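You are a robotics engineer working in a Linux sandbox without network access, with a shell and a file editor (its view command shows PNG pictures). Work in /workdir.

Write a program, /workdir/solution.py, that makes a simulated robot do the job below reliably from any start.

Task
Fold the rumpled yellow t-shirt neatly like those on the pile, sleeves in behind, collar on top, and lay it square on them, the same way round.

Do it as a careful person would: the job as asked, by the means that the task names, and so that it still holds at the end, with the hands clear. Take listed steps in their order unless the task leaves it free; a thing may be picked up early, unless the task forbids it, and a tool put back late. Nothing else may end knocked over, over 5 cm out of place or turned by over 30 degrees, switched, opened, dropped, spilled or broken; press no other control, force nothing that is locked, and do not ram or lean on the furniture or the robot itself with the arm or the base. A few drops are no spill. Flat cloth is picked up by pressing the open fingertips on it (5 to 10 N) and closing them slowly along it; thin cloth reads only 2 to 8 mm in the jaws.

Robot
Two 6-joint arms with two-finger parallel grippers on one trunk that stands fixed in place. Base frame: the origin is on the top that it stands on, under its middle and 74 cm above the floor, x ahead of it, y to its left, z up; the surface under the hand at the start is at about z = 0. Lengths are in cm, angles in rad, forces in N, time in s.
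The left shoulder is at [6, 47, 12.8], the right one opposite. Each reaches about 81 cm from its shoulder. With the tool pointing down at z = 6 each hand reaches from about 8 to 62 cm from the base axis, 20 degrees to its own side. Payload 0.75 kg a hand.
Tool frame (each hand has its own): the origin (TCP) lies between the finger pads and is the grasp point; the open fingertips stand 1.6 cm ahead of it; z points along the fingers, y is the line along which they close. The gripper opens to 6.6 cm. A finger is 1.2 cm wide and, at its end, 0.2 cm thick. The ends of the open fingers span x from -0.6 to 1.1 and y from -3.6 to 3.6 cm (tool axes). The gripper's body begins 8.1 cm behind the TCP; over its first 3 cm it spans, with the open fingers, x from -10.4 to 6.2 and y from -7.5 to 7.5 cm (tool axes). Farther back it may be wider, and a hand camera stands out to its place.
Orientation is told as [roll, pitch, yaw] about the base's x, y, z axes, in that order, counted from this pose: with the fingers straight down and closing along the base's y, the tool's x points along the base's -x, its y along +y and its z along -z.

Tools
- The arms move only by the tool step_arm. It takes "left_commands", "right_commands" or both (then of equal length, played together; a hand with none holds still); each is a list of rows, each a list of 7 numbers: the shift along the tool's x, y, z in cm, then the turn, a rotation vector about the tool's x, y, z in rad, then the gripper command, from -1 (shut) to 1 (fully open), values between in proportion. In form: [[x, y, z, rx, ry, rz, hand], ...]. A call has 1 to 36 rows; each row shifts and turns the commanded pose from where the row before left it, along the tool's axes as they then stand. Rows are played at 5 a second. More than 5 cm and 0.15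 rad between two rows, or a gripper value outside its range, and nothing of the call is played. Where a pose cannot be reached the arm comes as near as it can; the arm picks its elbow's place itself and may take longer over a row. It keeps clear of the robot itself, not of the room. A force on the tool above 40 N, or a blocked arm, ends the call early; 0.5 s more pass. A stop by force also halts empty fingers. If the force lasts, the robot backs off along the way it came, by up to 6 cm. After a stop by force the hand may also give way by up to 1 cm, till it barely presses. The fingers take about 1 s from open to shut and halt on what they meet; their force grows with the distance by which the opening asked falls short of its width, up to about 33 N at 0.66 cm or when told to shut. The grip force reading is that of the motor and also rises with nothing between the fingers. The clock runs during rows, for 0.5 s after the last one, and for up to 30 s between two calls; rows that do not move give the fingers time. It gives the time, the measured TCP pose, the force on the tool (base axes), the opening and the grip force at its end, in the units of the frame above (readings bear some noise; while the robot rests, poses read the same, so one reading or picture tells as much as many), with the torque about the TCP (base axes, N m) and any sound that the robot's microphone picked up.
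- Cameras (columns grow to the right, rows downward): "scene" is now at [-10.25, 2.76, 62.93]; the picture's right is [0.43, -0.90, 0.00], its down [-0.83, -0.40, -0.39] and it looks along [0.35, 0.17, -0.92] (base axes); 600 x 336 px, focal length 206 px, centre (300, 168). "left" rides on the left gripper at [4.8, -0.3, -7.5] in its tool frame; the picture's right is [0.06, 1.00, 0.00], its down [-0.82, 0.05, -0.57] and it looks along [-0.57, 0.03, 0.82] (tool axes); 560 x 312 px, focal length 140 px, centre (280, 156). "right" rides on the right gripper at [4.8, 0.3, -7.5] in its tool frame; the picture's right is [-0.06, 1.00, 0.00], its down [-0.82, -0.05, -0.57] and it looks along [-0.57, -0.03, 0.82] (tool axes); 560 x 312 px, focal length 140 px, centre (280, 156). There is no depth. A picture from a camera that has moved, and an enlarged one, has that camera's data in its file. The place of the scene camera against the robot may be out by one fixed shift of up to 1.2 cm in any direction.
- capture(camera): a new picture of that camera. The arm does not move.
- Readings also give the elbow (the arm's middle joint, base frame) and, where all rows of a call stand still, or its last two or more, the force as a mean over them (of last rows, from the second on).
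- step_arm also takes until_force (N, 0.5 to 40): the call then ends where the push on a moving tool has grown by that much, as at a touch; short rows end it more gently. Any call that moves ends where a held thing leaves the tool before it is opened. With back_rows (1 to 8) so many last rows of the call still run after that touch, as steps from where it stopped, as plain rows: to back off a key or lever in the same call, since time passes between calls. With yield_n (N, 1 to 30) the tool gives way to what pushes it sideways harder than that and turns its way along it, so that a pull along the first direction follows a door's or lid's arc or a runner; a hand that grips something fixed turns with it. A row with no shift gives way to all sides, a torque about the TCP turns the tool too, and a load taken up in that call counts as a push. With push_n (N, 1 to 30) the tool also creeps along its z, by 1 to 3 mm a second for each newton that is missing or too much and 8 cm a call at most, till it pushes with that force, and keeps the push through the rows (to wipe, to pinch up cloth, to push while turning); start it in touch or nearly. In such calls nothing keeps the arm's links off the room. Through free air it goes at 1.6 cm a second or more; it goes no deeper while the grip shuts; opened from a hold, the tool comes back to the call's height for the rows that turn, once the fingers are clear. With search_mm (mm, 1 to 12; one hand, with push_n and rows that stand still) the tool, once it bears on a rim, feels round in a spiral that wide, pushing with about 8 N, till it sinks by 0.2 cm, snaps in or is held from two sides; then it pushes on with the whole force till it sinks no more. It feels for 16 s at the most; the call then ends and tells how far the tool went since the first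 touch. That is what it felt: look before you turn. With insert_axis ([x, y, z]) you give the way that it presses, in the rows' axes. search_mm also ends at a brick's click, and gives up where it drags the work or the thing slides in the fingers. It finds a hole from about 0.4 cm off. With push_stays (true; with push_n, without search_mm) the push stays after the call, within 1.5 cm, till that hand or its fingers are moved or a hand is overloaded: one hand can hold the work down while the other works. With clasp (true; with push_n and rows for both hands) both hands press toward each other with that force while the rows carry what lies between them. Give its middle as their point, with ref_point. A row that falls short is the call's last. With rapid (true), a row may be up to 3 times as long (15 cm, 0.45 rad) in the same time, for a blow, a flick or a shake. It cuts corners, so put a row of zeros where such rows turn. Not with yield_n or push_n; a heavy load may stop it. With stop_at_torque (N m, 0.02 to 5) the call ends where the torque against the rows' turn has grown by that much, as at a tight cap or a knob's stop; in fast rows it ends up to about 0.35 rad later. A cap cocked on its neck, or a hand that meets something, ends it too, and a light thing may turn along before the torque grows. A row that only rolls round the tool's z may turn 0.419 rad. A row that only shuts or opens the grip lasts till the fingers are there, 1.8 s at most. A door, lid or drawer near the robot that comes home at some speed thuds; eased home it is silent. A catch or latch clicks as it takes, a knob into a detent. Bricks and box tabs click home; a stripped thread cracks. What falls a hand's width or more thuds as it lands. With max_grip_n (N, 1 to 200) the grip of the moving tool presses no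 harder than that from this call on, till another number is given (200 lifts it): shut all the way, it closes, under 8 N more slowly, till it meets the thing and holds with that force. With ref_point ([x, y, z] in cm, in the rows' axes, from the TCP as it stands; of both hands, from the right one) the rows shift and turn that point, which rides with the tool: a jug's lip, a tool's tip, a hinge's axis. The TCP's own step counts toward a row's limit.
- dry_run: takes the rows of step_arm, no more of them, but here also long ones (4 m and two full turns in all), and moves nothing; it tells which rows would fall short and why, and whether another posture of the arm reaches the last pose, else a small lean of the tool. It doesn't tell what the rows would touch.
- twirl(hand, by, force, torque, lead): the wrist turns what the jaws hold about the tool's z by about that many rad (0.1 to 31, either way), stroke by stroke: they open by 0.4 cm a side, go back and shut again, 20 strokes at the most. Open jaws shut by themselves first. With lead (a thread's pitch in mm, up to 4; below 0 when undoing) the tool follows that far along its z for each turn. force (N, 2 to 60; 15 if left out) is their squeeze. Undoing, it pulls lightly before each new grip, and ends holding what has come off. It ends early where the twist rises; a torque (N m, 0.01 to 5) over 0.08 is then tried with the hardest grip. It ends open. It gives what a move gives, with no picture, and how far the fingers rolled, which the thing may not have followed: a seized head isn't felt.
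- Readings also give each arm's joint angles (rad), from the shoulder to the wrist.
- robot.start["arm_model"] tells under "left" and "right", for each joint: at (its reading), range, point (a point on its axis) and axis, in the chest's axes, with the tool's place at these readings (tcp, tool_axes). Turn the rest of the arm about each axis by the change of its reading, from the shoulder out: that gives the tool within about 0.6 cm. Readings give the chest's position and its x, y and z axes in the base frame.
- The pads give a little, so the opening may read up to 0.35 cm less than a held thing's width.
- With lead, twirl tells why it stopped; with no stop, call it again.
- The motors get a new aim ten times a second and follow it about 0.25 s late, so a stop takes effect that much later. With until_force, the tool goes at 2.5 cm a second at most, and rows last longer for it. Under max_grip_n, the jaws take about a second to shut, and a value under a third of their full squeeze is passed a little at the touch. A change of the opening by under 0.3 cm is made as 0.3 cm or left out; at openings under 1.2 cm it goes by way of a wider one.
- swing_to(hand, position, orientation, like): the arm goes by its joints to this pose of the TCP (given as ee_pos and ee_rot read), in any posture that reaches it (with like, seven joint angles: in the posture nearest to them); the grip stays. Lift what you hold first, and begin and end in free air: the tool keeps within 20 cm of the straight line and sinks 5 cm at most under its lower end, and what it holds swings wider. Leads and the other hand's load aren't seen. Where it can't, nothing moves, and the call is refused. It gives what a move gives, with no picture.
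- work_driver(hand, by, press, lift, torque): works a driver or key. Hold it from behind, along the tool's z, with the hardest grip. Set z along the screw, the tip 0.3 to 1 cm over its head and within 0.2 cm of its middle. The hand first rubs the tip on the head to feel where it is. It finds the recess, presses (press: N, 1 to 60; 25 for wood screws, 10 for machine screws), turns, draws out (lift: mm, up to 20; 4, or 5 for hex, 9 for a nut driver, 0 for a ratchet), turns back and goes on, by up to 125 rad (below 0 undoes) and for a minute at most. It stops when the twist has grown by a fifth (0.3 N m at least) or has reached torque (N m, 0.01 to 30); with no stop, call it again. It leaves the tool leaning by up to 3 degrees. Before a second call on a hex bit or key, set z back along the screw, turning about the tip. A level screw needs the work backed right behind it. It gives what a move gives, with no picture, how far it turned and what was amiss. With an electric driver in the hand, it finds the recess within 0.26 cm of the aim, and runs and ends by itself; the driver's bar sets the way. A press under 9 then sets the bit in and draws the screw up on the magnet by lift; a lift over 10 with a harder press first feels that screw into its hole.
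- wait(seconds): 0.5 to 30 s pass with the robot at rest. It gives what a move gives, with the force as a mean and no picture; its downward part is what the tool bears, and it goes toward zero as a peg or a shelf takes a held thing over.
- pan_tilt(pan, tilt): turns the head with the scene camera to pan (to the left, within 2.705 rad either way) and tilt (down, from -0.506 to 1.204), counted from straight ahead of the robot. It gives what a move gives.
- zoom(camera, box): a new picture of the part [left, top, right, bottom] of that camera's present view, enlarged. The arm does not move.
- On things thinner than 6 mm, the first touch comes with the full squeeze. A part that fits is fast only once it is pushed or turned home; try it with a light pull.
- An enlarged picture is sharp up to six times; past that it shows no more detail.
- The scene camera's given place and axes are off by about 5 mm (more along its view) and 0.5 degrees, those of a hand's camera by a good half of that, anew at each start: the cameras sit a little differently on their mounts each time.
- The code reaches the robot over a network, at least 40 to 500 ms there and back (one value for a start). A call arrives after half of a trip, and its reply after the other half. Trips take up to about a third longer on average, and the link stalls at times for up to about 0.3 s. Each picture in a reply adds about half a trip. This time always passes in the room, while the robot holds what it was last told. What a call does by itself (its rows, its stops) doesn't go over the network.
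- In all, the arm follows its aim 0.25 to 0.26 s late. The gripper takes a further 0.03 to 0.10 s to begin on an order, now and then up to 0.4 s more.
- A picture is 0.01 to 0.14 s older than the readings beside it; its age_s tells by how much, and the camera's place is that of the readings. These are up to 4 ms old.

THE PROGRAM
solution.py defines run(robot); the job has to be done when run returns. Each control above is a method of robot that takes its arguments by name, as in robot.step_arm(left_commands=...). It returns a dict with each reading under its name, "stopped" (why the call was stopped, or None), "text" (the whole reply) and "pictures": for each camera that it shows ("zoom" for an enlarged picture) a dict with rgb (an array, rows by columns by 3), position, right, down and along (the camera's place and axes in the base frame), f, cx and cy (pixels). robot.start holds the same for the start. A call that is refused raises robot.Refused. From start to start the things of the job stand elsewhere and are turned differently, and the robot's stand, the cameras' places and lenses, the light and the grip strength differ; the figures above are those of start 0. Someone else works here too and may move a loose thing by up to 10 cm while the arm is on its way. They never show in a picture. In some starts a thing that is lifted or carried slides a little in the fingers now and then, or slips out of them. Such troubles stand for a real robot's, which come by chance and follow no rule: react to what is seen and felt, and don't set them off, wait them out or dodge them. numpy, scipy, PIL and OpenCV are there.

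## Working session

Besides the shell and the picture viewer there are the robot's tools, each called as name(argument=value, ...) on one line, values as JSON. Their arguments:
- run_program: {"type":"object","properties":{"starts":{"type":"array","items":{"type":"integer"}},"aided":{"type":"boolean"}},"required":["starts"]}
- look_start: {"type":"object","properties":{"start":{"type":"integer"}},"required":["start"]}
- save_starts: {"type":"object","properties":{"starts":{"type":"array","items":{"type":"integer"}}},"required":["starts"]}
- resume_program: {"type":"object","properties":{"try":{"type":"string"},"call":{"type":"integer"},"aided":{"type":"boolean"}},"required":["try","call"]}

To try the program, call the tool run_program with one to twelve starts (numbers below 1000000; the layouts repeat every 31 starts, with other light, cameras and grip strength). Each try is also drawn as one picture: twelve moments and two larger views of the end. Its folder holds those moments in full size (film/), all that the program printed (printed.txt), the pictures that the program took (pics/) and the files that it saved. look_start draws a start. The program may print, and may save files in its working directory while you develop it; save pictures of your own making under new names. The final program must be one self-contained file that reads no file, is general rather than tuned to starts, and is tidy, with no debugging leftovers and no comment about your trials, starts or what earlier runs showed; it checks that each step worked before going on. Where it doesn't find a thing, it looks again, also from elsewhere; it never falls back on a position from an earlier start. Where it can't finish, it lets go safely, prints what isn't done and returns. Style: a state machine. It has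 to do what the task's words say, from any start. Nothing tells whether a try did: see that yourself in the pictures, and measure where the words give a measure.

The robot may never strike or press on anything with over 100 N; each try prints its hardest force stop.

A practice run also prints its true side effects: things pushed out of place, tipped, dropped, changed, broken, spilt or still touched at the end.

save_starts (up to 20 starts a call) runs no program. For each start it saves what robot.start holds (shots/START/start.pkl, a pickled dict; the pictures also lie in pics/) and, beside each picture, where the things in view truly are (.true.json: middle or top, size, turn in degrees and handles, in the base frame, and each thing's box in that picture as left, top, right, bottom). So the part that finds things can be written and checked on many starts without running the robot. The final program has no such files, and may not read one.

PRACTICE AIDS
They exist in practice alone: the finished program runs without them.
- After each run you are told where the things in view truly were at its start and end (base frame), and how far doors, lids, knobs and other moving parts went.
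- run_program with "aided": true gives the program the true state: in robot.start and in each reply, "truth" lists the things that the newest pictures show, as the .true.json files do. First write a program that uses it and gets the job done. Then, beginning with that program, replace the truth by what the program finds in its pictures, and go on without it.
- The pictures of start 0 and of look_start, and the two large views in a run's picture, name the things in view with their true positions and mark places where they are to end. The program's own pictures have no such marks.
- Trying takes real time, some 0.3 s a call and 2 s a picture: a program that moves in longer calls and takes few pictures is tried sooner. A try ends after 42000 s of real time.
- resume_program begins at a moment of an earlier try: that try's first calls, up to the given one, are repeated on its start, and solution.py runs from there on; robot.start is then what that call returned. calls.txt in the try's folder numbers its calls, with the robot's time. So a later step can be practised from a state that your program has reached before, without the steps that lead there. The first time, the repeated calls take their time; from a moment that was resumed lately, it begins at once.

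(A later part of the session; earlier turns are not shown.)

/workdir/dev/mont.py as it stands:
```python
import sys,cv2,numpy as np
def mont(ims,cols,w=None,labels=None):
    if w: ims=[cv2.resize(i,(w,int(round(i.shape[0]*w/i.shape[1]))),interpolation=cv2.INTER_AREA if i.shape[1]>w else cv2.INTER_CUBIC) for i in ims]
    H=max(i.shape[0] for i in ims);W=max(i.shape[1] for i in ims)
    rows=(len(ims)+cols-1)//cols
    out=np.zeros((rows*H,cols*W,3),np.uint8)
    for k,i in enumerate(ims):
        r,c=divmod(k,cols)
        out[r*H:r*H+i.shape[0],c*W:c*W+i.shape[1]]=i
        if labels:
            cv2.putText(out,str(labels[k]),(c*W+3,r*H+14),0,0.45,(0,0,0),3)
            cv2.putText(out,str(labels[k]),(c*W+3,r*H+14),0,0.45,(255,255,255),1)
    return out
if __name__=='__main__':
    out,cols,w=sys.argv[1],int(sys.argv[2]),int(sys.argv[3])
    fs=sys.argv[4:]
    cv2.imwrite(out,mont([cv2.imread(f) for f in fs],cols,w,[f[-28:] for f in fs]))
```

View /workdir/view/a.png

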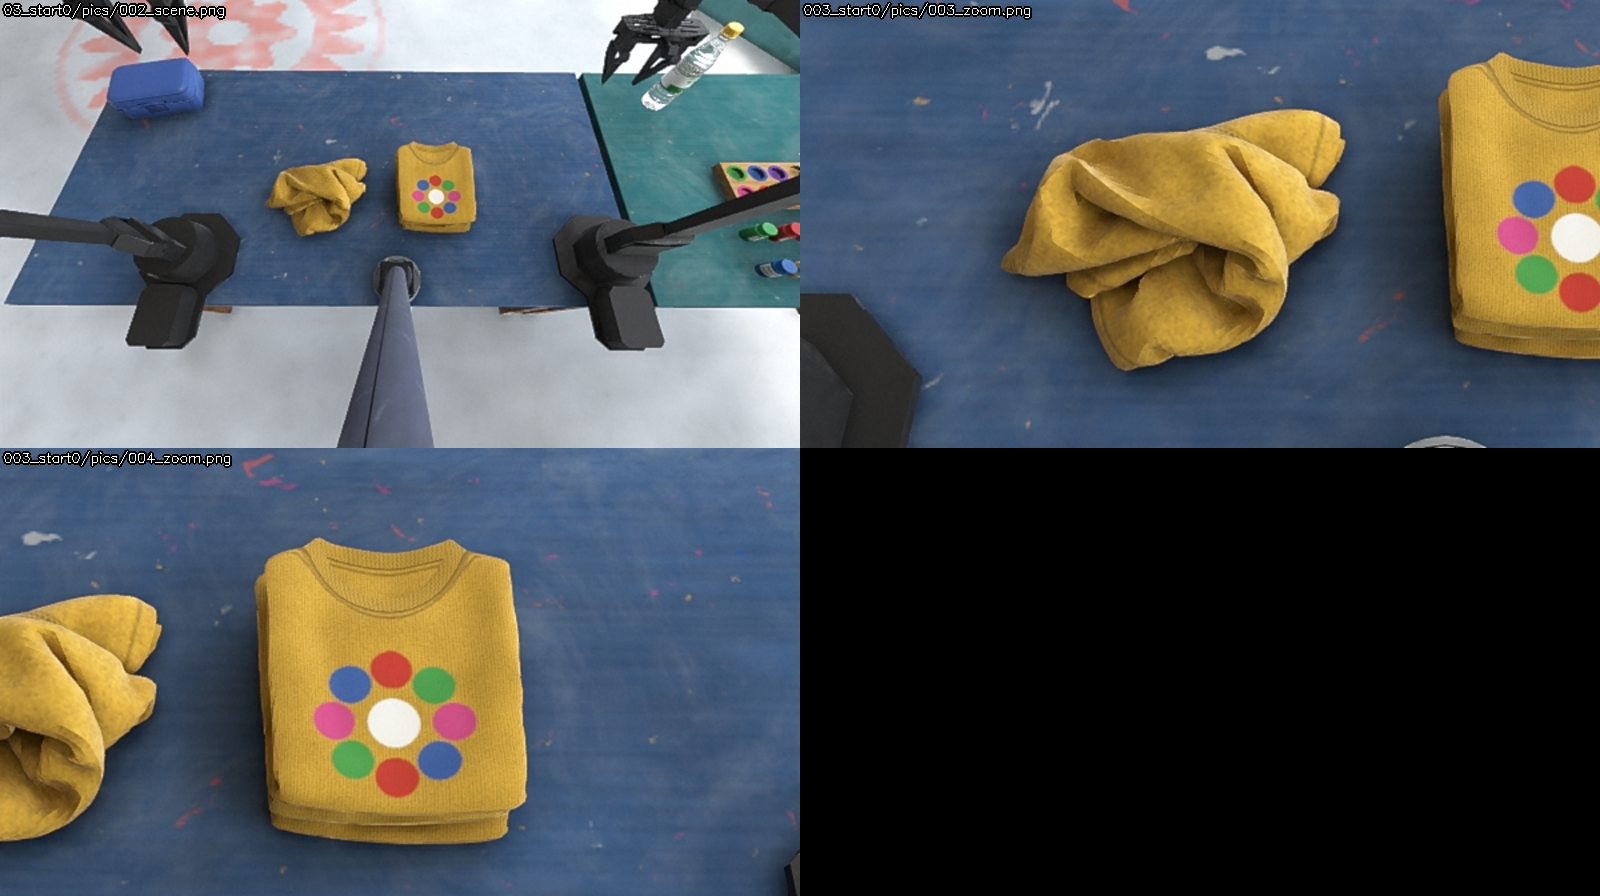

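```bash
cd /workdir; cat > dev/lib.py <<'E'
import time, math, pickle, numpy as np, cv2
from scipy.spatial.transform import Rotation as Rot
R0=np.diag([-1.,1.,-1.])
SIDES=('left','right')
SH={'left':np.array([6,47,12.8]),'right':np.array([6,-47,12.8])}
def rv(v): return Rot.from_rotvec(v).as_matrix()
def rz(a): return rv([0,0,a])
def ry(a): return rv([0,a,0])
def rx(a): return rv([a,0,0])
def rpy(r): return Rot.from_euler('xyz',r).as_matrix()@R0
def lg(R): return Rot.from_matrix(R).as_rotvec()
def wrap(a): return (a+np.pi)%(2*np.pi)-np.pi
def azim(s,p): return math.atan2(p[1]-SH[s][1],p[0]-SH[s][0])
def ori(yaw,tilt=0.): return rz(yaw)@ry(-tilt)@R0
def radial(s,p,tilt=0.,roll=0.): return ori(azim(s,p),tilt)@rz(roll)
L1,L2,L3,OFF=30.59,30.0,19.97,0.197
def ik(s,p,R):
    w=np.asarray(p)-L3*R[:,2]-SH[s]
    az=math.atan2(w[1],w[0]); r=math.hypot(w[0],w[1]); d=np.linalg.norm(w)
    c=(d*d-L1*L1-L2*L2)/(2*L1*L2)
    if abs(c)>1: return None
    e=math.acos(c); a1=math.atan2(r,w[2])-math.atan2(L2*math.sin(e),L1+L2*c)
    F=rz(az)@ry(a1+e); M=F.T@R
    q5=math.acos(np.clip(M[2,2],-1,1)); q4=math.atan2(M[1,2],M[0,2]); q6=math.atan2(M[2,1],-M[2,0])
    return np.array([az,a1-OFF,e+OFF,q4,q5,q6])
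def proj(pic,P):
    d=np.asarray(P,float)-pic['position']; z=d@pic['along']
    return np.stack([pic['cx']+pic['f']*(d@pic['right'])/z, pic['cy']+pic['f']*(d@pic['down'])/z],-1)
def topdown(pic,x0,x1,y0,y1,ppc=8,z=0.):
    xs=np.arange(x1,x0,-1/ppc); ys=np.arange(y1,y0,-1/ppc)
    P=np.stack([*np.meshgrid(xs,ys,indexing='ij'),np.full((len(xs),len(ys)),z)],-1)
    uv=(proj(pic,P)-0.5).astype(np.float32)
    return cv2.remap(pic['rgb'],uv[...,0],uv[...,1],cv2.INTER_LINEAR)
class Bot:
    def __init__(S,robot):
        S.r=robot; S.last=robot.start; S.t0=time.time(); S.n=0
        S.g={s:float(np.clip(S.last[s+'_grip_width']/3.3-1,-1,1)) if S.last[s+'_grip_width']>1.5 else -1. for s in SIDES}
        S.cmd={s:S.meas(s) for s in SIDES}
        S.scene=None
    def meas(S,s): return np.array(S.last[s+'_ee_pos'],float),rpy(S.last[s+'_ee_rot'])
    def call(S,name,**k):
        r=getattr(S.r,name)(**k); S.n+=1
        if 'left_ee_pos' in r: S.last=r
        if 'truth' in r: S.truth=r['truth']
        if r.get('stopped'): print('  STOP',name,r['stopped'])
        return r
    def shirt(S):
        for t in S.truth:
            if t['name']=='yellow t-shirt': return t
    def st(S,tag='',sides=SIDES):
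        o=f'[{S.n}] {tag} t={S.last["time"]} real={time.time()-S.t0:.0f}'
        for s in sides:
            p,R=S.meas(s); cp,cR=S.cmd[s]
            o+=f' | {s[0]} p={np.round(p,1)} e={np.round(p-cp,1)} er={np.round(lg(R@cR.T),2)} F={S.last[s+"_ft_force"]} w={S.last[s+"_grip_width"]} gf={S.last[s+"_grasp_force"]}'
        print(o,flush=True)
    def play(S,paths,**opt):
        n=max(len(v) for v in paths.values())
        for i in range(0,n,36):
            k={}
            for s,path in paths.items():
                p,R=S.cmd[s]; rows=[]
                for j in range(i,min(n,i+36)):
                    q,Q,g=path[min(j,len(path)-1)]
                    rows.append([*map(float,R.T@(q-p)),*map(float,lg(R.T@Q)),float(g)]); p,R=q,Q
                S.cmd[s]=(p,R); S.g[s]=g; k[s+'_commands']=rows
            r=S.call('step_arm',**k,**opt)
            if r['stopped']: break
        return r
    def seg(S,a,b,n):
        w=lg(a[1].T@b[1])
        return [(a[0]+(b[0]-a[0])*t,a[1]@rv(w*t),a[2]+(b[2]-a[2])*t) for t in np.arange(1,n+1)/n]
    def go(S,v=3.5,hold=0,opt={},**ways):
        cur={s:(*S.cmd[s],S.g[s]) for s in ways}; paths={s:[] for s in ways}
        for i in range(max(len(w) for w in ways.values())):
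            nxt={}; n=1
            for s,w in ways.items():
                t=w[min(i,len(w)-1)]
                nxt[s]=(np.array(t[0],float),cur[s][1] if len(t)<2 or t[1] is None else t[1],t[2] if len(t)>2 else cur[s][2])
                n=max(n,math.ceil(np.linalg.norm(nxt[s][0]-cur[s][0])/v),math.ceil(np.linalg.norm(lg(cur[s][1].T@nxt[s][1]))/(0.42 if opt.get('rapid') else 0.14)))
            for s in ways: paths[s]+=S.seg(cur[s],nxt[s],n)
            cur=nxt
        for s in ways: paths[s]+=[paths[s][-1]]*hold
        return S.play(paths,**opt)
    def grip(S,n=5,opt={},**gs):
        return S.play({s:S.seg((*S.cmd[s],S.g[s]),(*S.cmd[s],g),n) for s,g in gs.items()},**opt)
    def sync(S,*ss):
        for s in ss or SIDES: S.cmd[s]=S.meas(s)
    def cap(S,c='scene'):
        p=S.call('capture',camera=c)['pictures'][c]
        if c=='scene': S.scene=p
        return p
    def zoom(S,pts,c='scene'):
        if S.scene is None: S.cap()
        uv=proj(S.scene,pts); a=np.maximum(uv.min(0),0); b=np.minimum(uv.max(0),[600,336])
        return S.call('zoom',camera=c,box=[*map(float,a),*map(float,b)])['pictures']['zoom']
    def area(S,x0,x1,y0,y1): return S.zoom([[x,y,0] for x in (x0,x1) for y in (y0,y1)])
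    def head(S,pan,tilt): S.call('pan_tilt',pan=pan,tilt=tilt); S.scene=None
E
cat > solution.py <<'E'
import sys; sys.path.insert(0,'/workdir/dev')
from lib import *
def run(robot):
    B=Bot(robot); B.head(0,1.2); B.cap()
    sh=B.shirt(); print(sh)
    s='left'
    c=np.array(sh['own_corners'][3]); m=np.array(sh['centre']); d=(m-c)[:2]; d/=np.linalg.norm(d)
    g=c[:2]+2.5*d
    R=radial(s,g)
    B.go(left=[([*g,15],R)]); B.st('above',[s]); print(B.last['left_joint angles'],ik(s,*B.meas(s)))
    for i in range(3):
        B.grip(left=1,n=1); B.st('zero',[s])
    B.cap('left')
    B.go(left=[([*g,6],R)]); B.st('low',[s]); B.area(10,40,0,35)
    B.go(left=[([*g,0],R)],v=0.5,opt=dict(until_force=6)); B.st('touch',[s]); print(B.last['text'])
    B.sync(s)
    B.grip(left=1,n=2); B.st('zero',[s])
    B.grip(left=1,n=4,opt=dict(push_n=7)); B.st('push',[s]); print(B.last['text'][-400:])
    B.grip(left=-1,n=10,opt=dict(push_n=7)); B.st('shut',[s]); print(B.last['text'][-400:])
    B.cap('left');B.area(10,40,0,35)
    B.sync(s)
    B.go(left=[([*g,10],R)]); B.st('lift',[s]); B.cap('left');B.area(10,40,0,35)
    p=[35,15,35]; B.go(left=[(p,radial(s,p,0.6))]); B.st('lift',[s]); print(B.shirt()); B.head(0.3,0.6); B.cap()
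    p=[35,15,62]; B.go(left=[(p,radial(s,p,1.5))]); B.st('lift',[s]); B.cap(); print(B.shirt())
    B.call('wait',seconds=2); B.cap(); print(B.shirt()); B.cap('left')
E
```

```text
(no output)
```

run_program(starts=[12], aided=true)

```text
start 12: the program ran to its end; ended at 32 s after 26 calls; force stops 0; side effects: shirt is still touched; picture: runs/004_start12/film.png
truly, at the start (base frame, cm): yellow t-shirt middle [17.2, 20.6, 2.6], its own corners (two of the hem, then the upper outer ends) [[18.6, 19.3, 0.1], [17.7, 26.0, 0.1], [17.1, 30.1, 0.5], [20.4, 11.3, 0.1]], the middle of its top edge [21.7, 31.2, 0.1], 24% lying open; folded yellow t-shirt middle [30.0, -26.0, 5.2], turned -102.0 degrees; folded yellow t-shirt middle [30.6, -26.3, 3.1], turned -101.0 degrees; folded yellow t-shirt middle [29.9, -26.6, 1.0], turned -104.0 degrees; lunch box lid middle [52.7, 61.9, 6.7], turned to -0.0 degrees (shut 0.0, open 105.0); water bottle middle [53.0, -80.0, 10.7], turned -78.0 degrees; lunch box middle [53.0, 62.0, 2.2], turned -78.0 degrees
truly, at the end (base frame, cm): yellow t-shirt middle [35.5, 13.3, 45.9], its own corners (two of the hem, then the upper outer ends) [[36.6, 6.8, 43.5], [31.1, 10.1, 27.9], [29.3, 13.9, 24.4], [36.5, 11.6, 63.1]], the middle of its top edge [41.4, 13.7, 42.7], 11% lying open; folded yellow t-shirt middle [30.0, -26.0, 5.2], turned -102.0 degrees; folded yellow t-shirt middle [30.6, -26.3, 3.1], turned -101.0 degrees; folded yellow t-shirt middle [29.9, -26.6, 1.0], turned -104.0 degrees; water bottle middle [53.0, -80.0, 10.7], turned -78.0 degrees
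truly, parts that move: lunch box lid turns from 0 (shut) to 105 (open) degrees: -0 at the start, -0 to -0 on the way, -0 at the end
 on the row's line, as far along as the tool got
[11] zero t=13.6 real=99 | l p=[20.  13.6  2.2] e=[0. 0. 0.] er=[0. 0. 0.] F=[0.4, -0.1, 0.9] w=6.59 gf=0.0
[12] push t=15.1 real=130 | l p=[20.1 13.3  2.2] e=[ 0.1 -0.3 -0.1] er=[-0.01 -0.01 -0.  ] F=[-0.8, 1.8, 11.6] w=6.59 gf=0.1
.31]
right_wrist_torque: [0.06, -0.01, 0.03]
right_grip_width: 6.59
right_grasp_force: 0.1
right_joint angles: [0.002, -0.065, 0.0, 1.733, 0.0, 1.492, -0.007]
right_elbow: [9.99, -46.99, 43.09]
left joints allow a turn about the tool's z of: [2.967, -2.967]
chest position: [0.0, -0.01, 12.79]
chest axes: [[1.0, 0.0, 0.0001], [0.0, 1.0, 0.0001], [-0.0001, -0.0001, 1.0]]
head pan, tilt: [0.0, 1.201]
[13] shut t=19.2 real=234 | l p=[20.  13.2  2.2] e=[ 0.1 -0.4 -0.1] er=[-0.02 -0.    0.  ] F=[-3.0, 3.5, 7.7] w=0.85 gf=18.3
0.14, 0.21]
right_wrist_torque: [0.02, -0.02, 0.02]
right_grip_width: 6.59
right_grasp_force: 0.1
right_joint angles: [0.002, -0.065, 0.0, 1.733, 0.0, 1.492, -0.007]
right_elbow: [9.99, -46.99, 43.09]
left joints allow a turn about the tool's z of: [2.967, -2.967]
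chest position: [0.0, -0.01, 12.79]
chest axes: [[1.0, 0.0, 0.0001], [0.0, 1.0, 0.0], [-0.0001, 0.0, 1.0]]
head pan, tilt: [0.0, 1.201]
[16] lift t=21.1 real=284 | l p=[19.5 14.4  8.5] e=[-0.1  0.7 -1.5] er=[0.04 0.01 0.  ] F=[0.5, -0.8, -4.2] w=0.81 gf=17.4
[19] lift t=24.1 real=349 | l p=[34.7 15.1 33.7] e=[-0.3  0.1 -1.3] er=[ 0.03  0.01 -0.01] F=[-4.1, 3.1, -5.8] w=0.78 gf=17.1
{'name': 'yellow t-shirt', 'centre': [33.4, 16.2, 19.6], 'corners': [[39.3, 11.2, 33.3], [36.3, 25.5, 11.1], [25.7, 17.1, 0.6], [32.3, 6.2, 10.3]], 'top_z': 35.6, 'own_corners': [[37.3, 10.4, 13.3], [29.9, 12.6, 1.7], [26.9, 18.1, 0.2], [36.5, 11.8, 32.6]], 'lies_open': 0.13, 'neck': [38.9, 20.5, 16.6]}
[22] lift t=28.4 real=424 | l p=[35.2 14.6 60.8] e=[ 0.2 -0.4 -1.2] er=[ 0.03  0.02 -0.  ] F=[-4.0, 4.2, -8.5] w=0.78 gf=16.8
{'name': 'yellow t-shirt', 'centre': [35.5, 13.4, 45.8], 'corners': [[42.5, 9.3, 41.0], [39.2, 18.8, 36.1], [30.0, 16.5, 32.9], [31.0, 6.6, 33.0]], 'top_z': 65.8, 'own_corners': [[36.2, 7.1, 43.4], [31.2, 9.9, 27.9], [29.3, 13.8, 24.4], [36.5, 11.6, 63.0]], 'lies_open': 0.11, 'neck': [41.3, 13.8, 42.6]}
{'name': 'yellow t-shirt', 'centre': [35.5, 13.3, 45.9], 'corners': [[42.8, 9.4, 41.2], [40.0, 18.2, 36.8], [30.0, 16.6, 33.0], [31.1, 6.7, 33.0]], 'top_z': 65.9, 'own_corners': [[36.6, 6.8, 43.5], [31.1, 10.1, 27.9], [29.3, 13.9, 24.4], [36.5, 11.6, 63.1]], 'lies_open': 0.11, 'neck': [41.4, 13.7, 42.7]}
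```

```bash
cd /workdir; R=runs/004_start12; grep -vE '^(left_|right_|chest|head)' $R/printed.txt | head -12 | cut -c1-400; P=$R/pics; python3 dev/mont.py view/a.png 3 600 $(ls $P/*.png | tail -n +5)
```

```text
{'name': 'yellow t-shirt', 'centre': [17.2, 20.6, 2.6], 'corners': [[24.7, 29.4, 0.8], [8.4, 28.3, 0.5], [8.4, 15.9, 3.1], [22.8, 8.4, 0.7]], 'top_z': 7.3, 'own_corners': [[18.6, 19.3, 0.1], [17.7, 26.0, 0.1], [17.1, 30.1, 0.5], [20.4, 11.3, 0.1]], 'lies_open': 0.24, 'neck': [21.7, 31.2, 0.1]}
[3] above t=5.0 real=8 | l p=[19.8 14.2 14.6] e=[ 0.2  0.5 -0.4] er=[ 0.02 -0.01  0.01] F=[-2.2, 5.3, -1.8] w=6.59 gf=0.2
[1.183, 0.037, 0.0, 1.805, -0.017, 1.318, 0.014] [-1.18340833  0.03506632  1.80623181  0.01835621  1.31855719 -0.01698997]
[4] zero t=5.9 real=10 | l p=[19.8 14.1 14.6] e=[ 0.2  0.5 -0.4] er=[ 0.02 -0.01  0.01] F=[-3.1, 6.4, -1.0] w=6.59 gf=0.0
[5] zero t=6.8 real=11 | l p=[19.8 14.1 14.6] e=[ 0.2  0.4 -0.4] er=[ 0.02 -0.01  0.01] F=[-3.3, 5.7, -1.0] w=6.59 gf=0.0
[6] zero t=7.7 real=13 | l p=[19.8 14.1 14.6] e=[ 0.2  0.4 -0.4] er=[ 0.02 -0.01  0.01] F=[-2.1, 5.8, -1.0] w=6.59 gf=0.0
[8] low t=9.3 real=19 | l p=[19.9 13.8  6.2] e=[0.3 0.1 0.2] er=[ 0.01 -0.01  0.  ] F=[-1.1, -1.5, 2.1] w=6.59 gf=0.0
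  STOP step_arm stopped in row 11 (left hand): the force on the tool changed by as much as was asked; the commanded pose now lies on the row's line, as far along as the tool got
[10] touch t=12.5 real=74 | l p=[20.  13.6  2.2] e=[ 0.4 -0.1  2.2] er=[-0.   -0.02 -0.  ] F=[1.4, -1.1, 2.3] w=6.59 gf=0.1
time: 12.5
left joints allow a turn about the tool's z of: [2.967, -2.967]
stopped in row 11 (left hand): the force on the tool changed by as much as was asked; the commanded pose now lies on the row's line, as far along as the tool got
```

View /workdir/view/a.png

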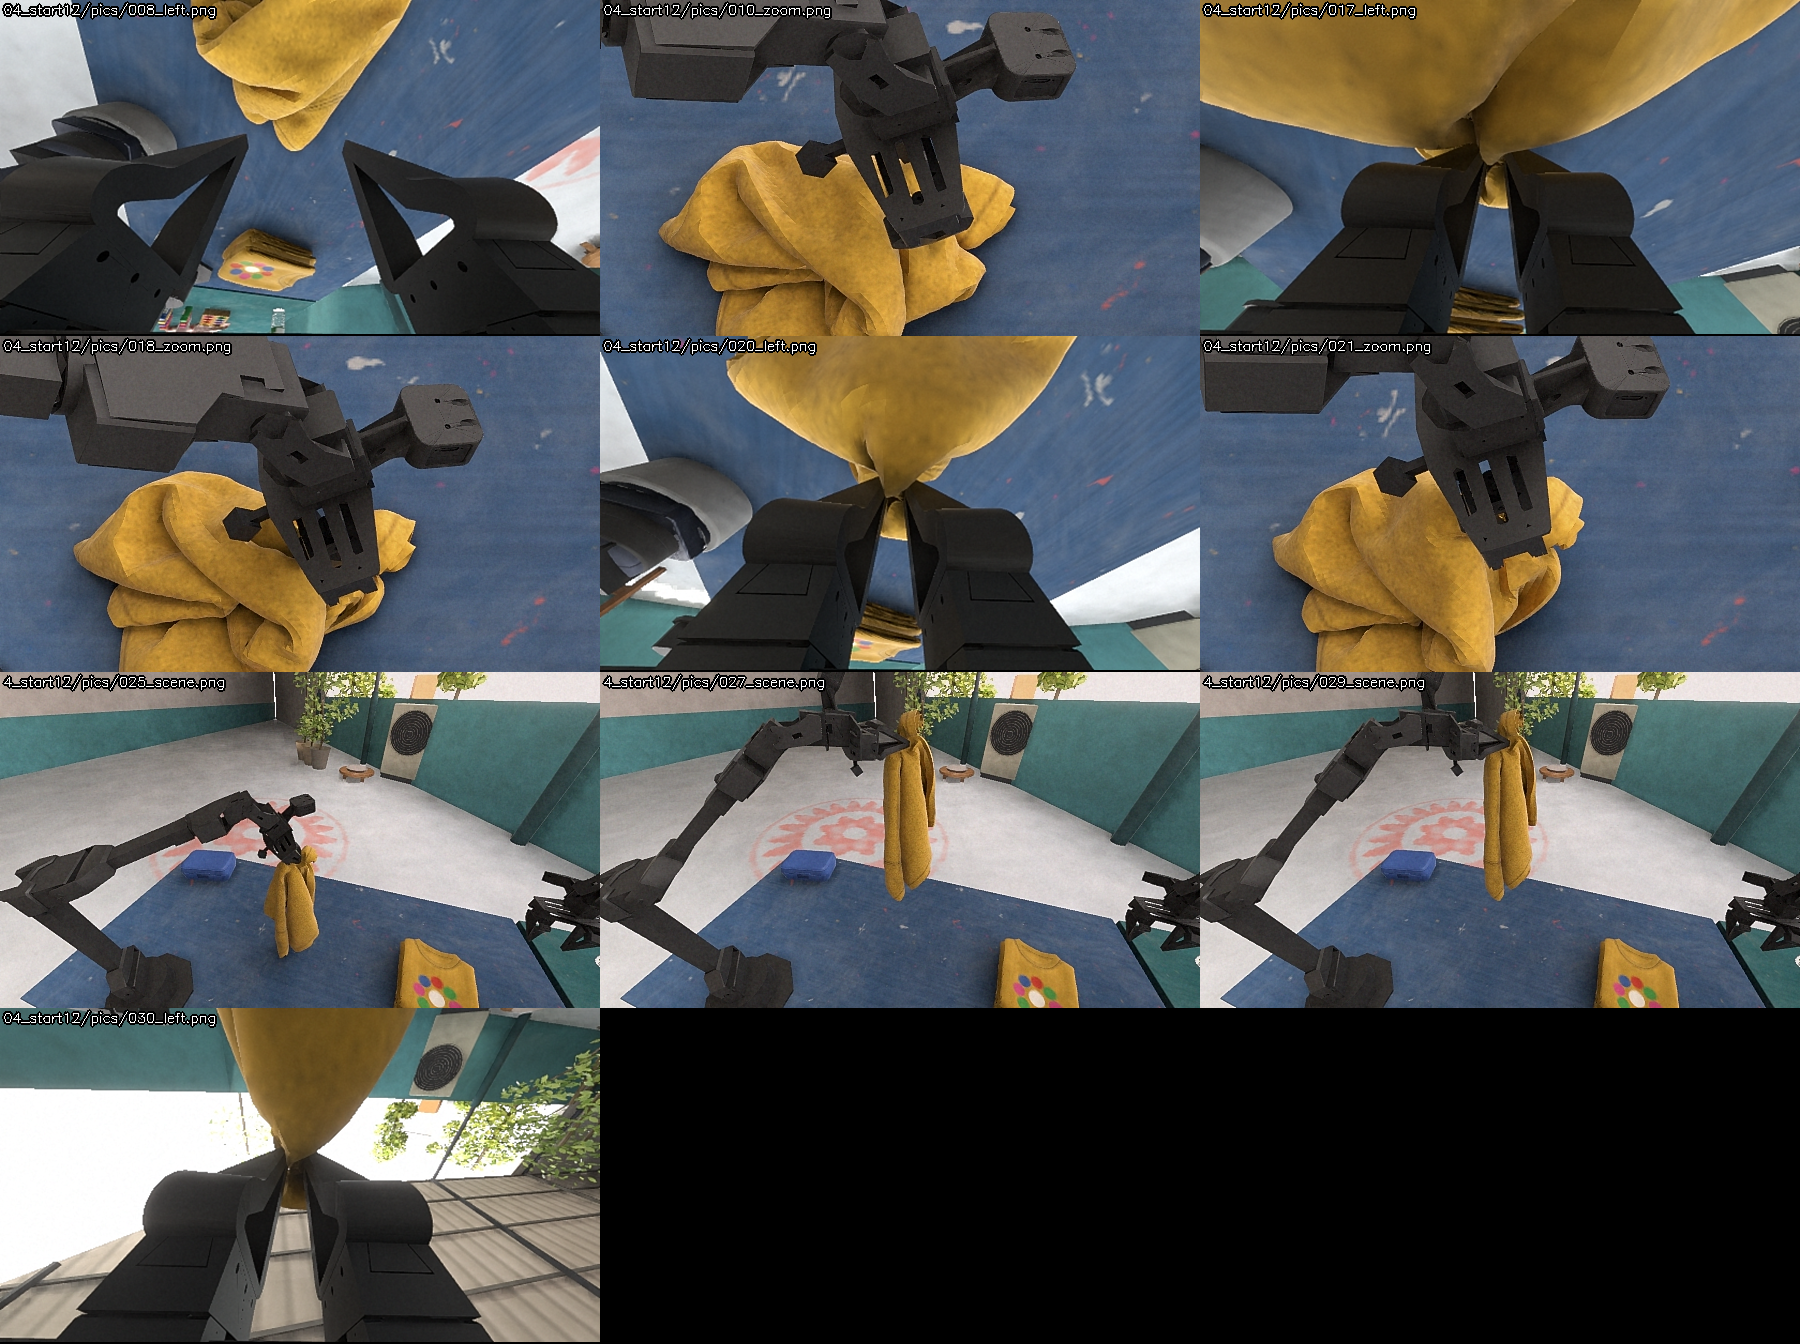

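```bash
cd /workdir; cat >> dev/lib.py <<'E'
def auto(s,p,tilt=0.,roll=0.):
    for t in np.arange(tilt,2.0,0.05):
        R=radial(s,p,t,roll); q=ik(s,p,R)
        if q is not None and q[2]>0.75 and q[4]<2.05: return R
    return R
def P(s,p,tilt=0.,roll=0.,g=None):
    return (np.array(p,float),auto(s,p,tilt,roll))+(() if g is None else (g,))
def other(s): return 'left' if s=='right' else 'right'
def startno():
    import os,re
    return int(re.findall(r'start(\d+)',os.getcwd())[-1])
def show(B,tag=''):
    t=B.shirt()
    print('   T',tag,t and (t['own_corners'],t['neck'],t['lies_open'],t['top_z']),flush=True)
E
cat > solution.py <<'E'
import sys; sys.path.insert(0,'/workdir/dev')
from lib import *
def airgrab(B,b):
    B.cap(); show(B)
    c=np.array(B.shirt()['own_corners']); k=int(np.argmin(c[:,2])); t=c[k]+[0,0,2.5]
    R=radial(b,t,1.05); d=R[:,2].copy(); d[2]=0; d/=np.linalg.norm(d)
    B.go(**{b:[(t-12*d+[0,0,1],R,1)]},v=4.5); B.st('pre',[b]); B.cap(b); B.cap(); show(B)
    t=np.array(B.shirt()['own_corners'][k])+[0,0,3]
    B.go(**{b:[(t,R,1)]}); B.cap(b); B.grip(n=1,**{b:-1}); B.st('shut',[b]); B.cap(); show(B)
    return np.linalg.norm(B.meas('left')[0]-B.meas('right')[0])
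def run(robot):
    B=Bot(robot); no=startno(); B.head(0,1.2); B.cap()
    sh=B.shirt(); show(B)
    s='left'
    c=np.array(sh['own_corners'][3]); m=np.array(sh['centre']); d=(m-c)[:2]; d/=np.linalg.norm(d)
    g=c[:2]+(1.0 if no in(12,13) else 0.0)*d
    R=radial(s,g)
    B.go(left=[([*g,10],R),([*g,1.0],R)],right=[P('right',[28,-22,25],0.8)],v=4.5); B.st('down',[s])
    B.grip(left=-1,n=6); B.st('shut',[s])
    B.go(left=[([*g,10],R),P(s,[35,8,62],1.2)],v=4.5,hold=2); B.st('lift',[s]); B.head(0,0.6)
    L=airgrab(B,'right')
    if no in (13,14):
        B.grip(left=1,n=1)
        B.go(left=[P('left',[28,25,55],1.2),P('left',[25,27,25],1.05)],right=[P('right',[35,0,35],1.1),P('right',[35,5,66],1.3)],v=4.5,hold=3); B.st('swap')
        L=airgrab(B,'left')
    print('L',L)
    yc=12; h=L/2
    B.go(left=[P('left',[35,yc+h*0.8,42],0.9),P('left',[35,yc+h,42],0.9)],right=[P('right',[35,yc-h*0.8,42],0.9),P('right',[35,yc-h,42],0.9)],hold=2); B.st('stretch'); B.cap(); show(B)
    B.go(left=[P('left',[22,yc+h,34],0.3),P('left',[48,yc+h,4],0.3)],right=[P('right',[22,yc-h,34],0.3),P('right',[48,yc-h,4],0.3)]); B.st('laid')
    B.grip(left=1,right=1,n=1)
    B.go(left=[P('left',[48,yc+h,14],0.3),P('left',[35,47,25])],right=[P('right',[48,yc-h,14],0.3),P('right',[35,-40,25])],v=4.5); B.st('clear')
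    B.head(0,1.2); B.cap(); show(B); B.area(10,60,-15,40)
E
```

```text
(no output)
```

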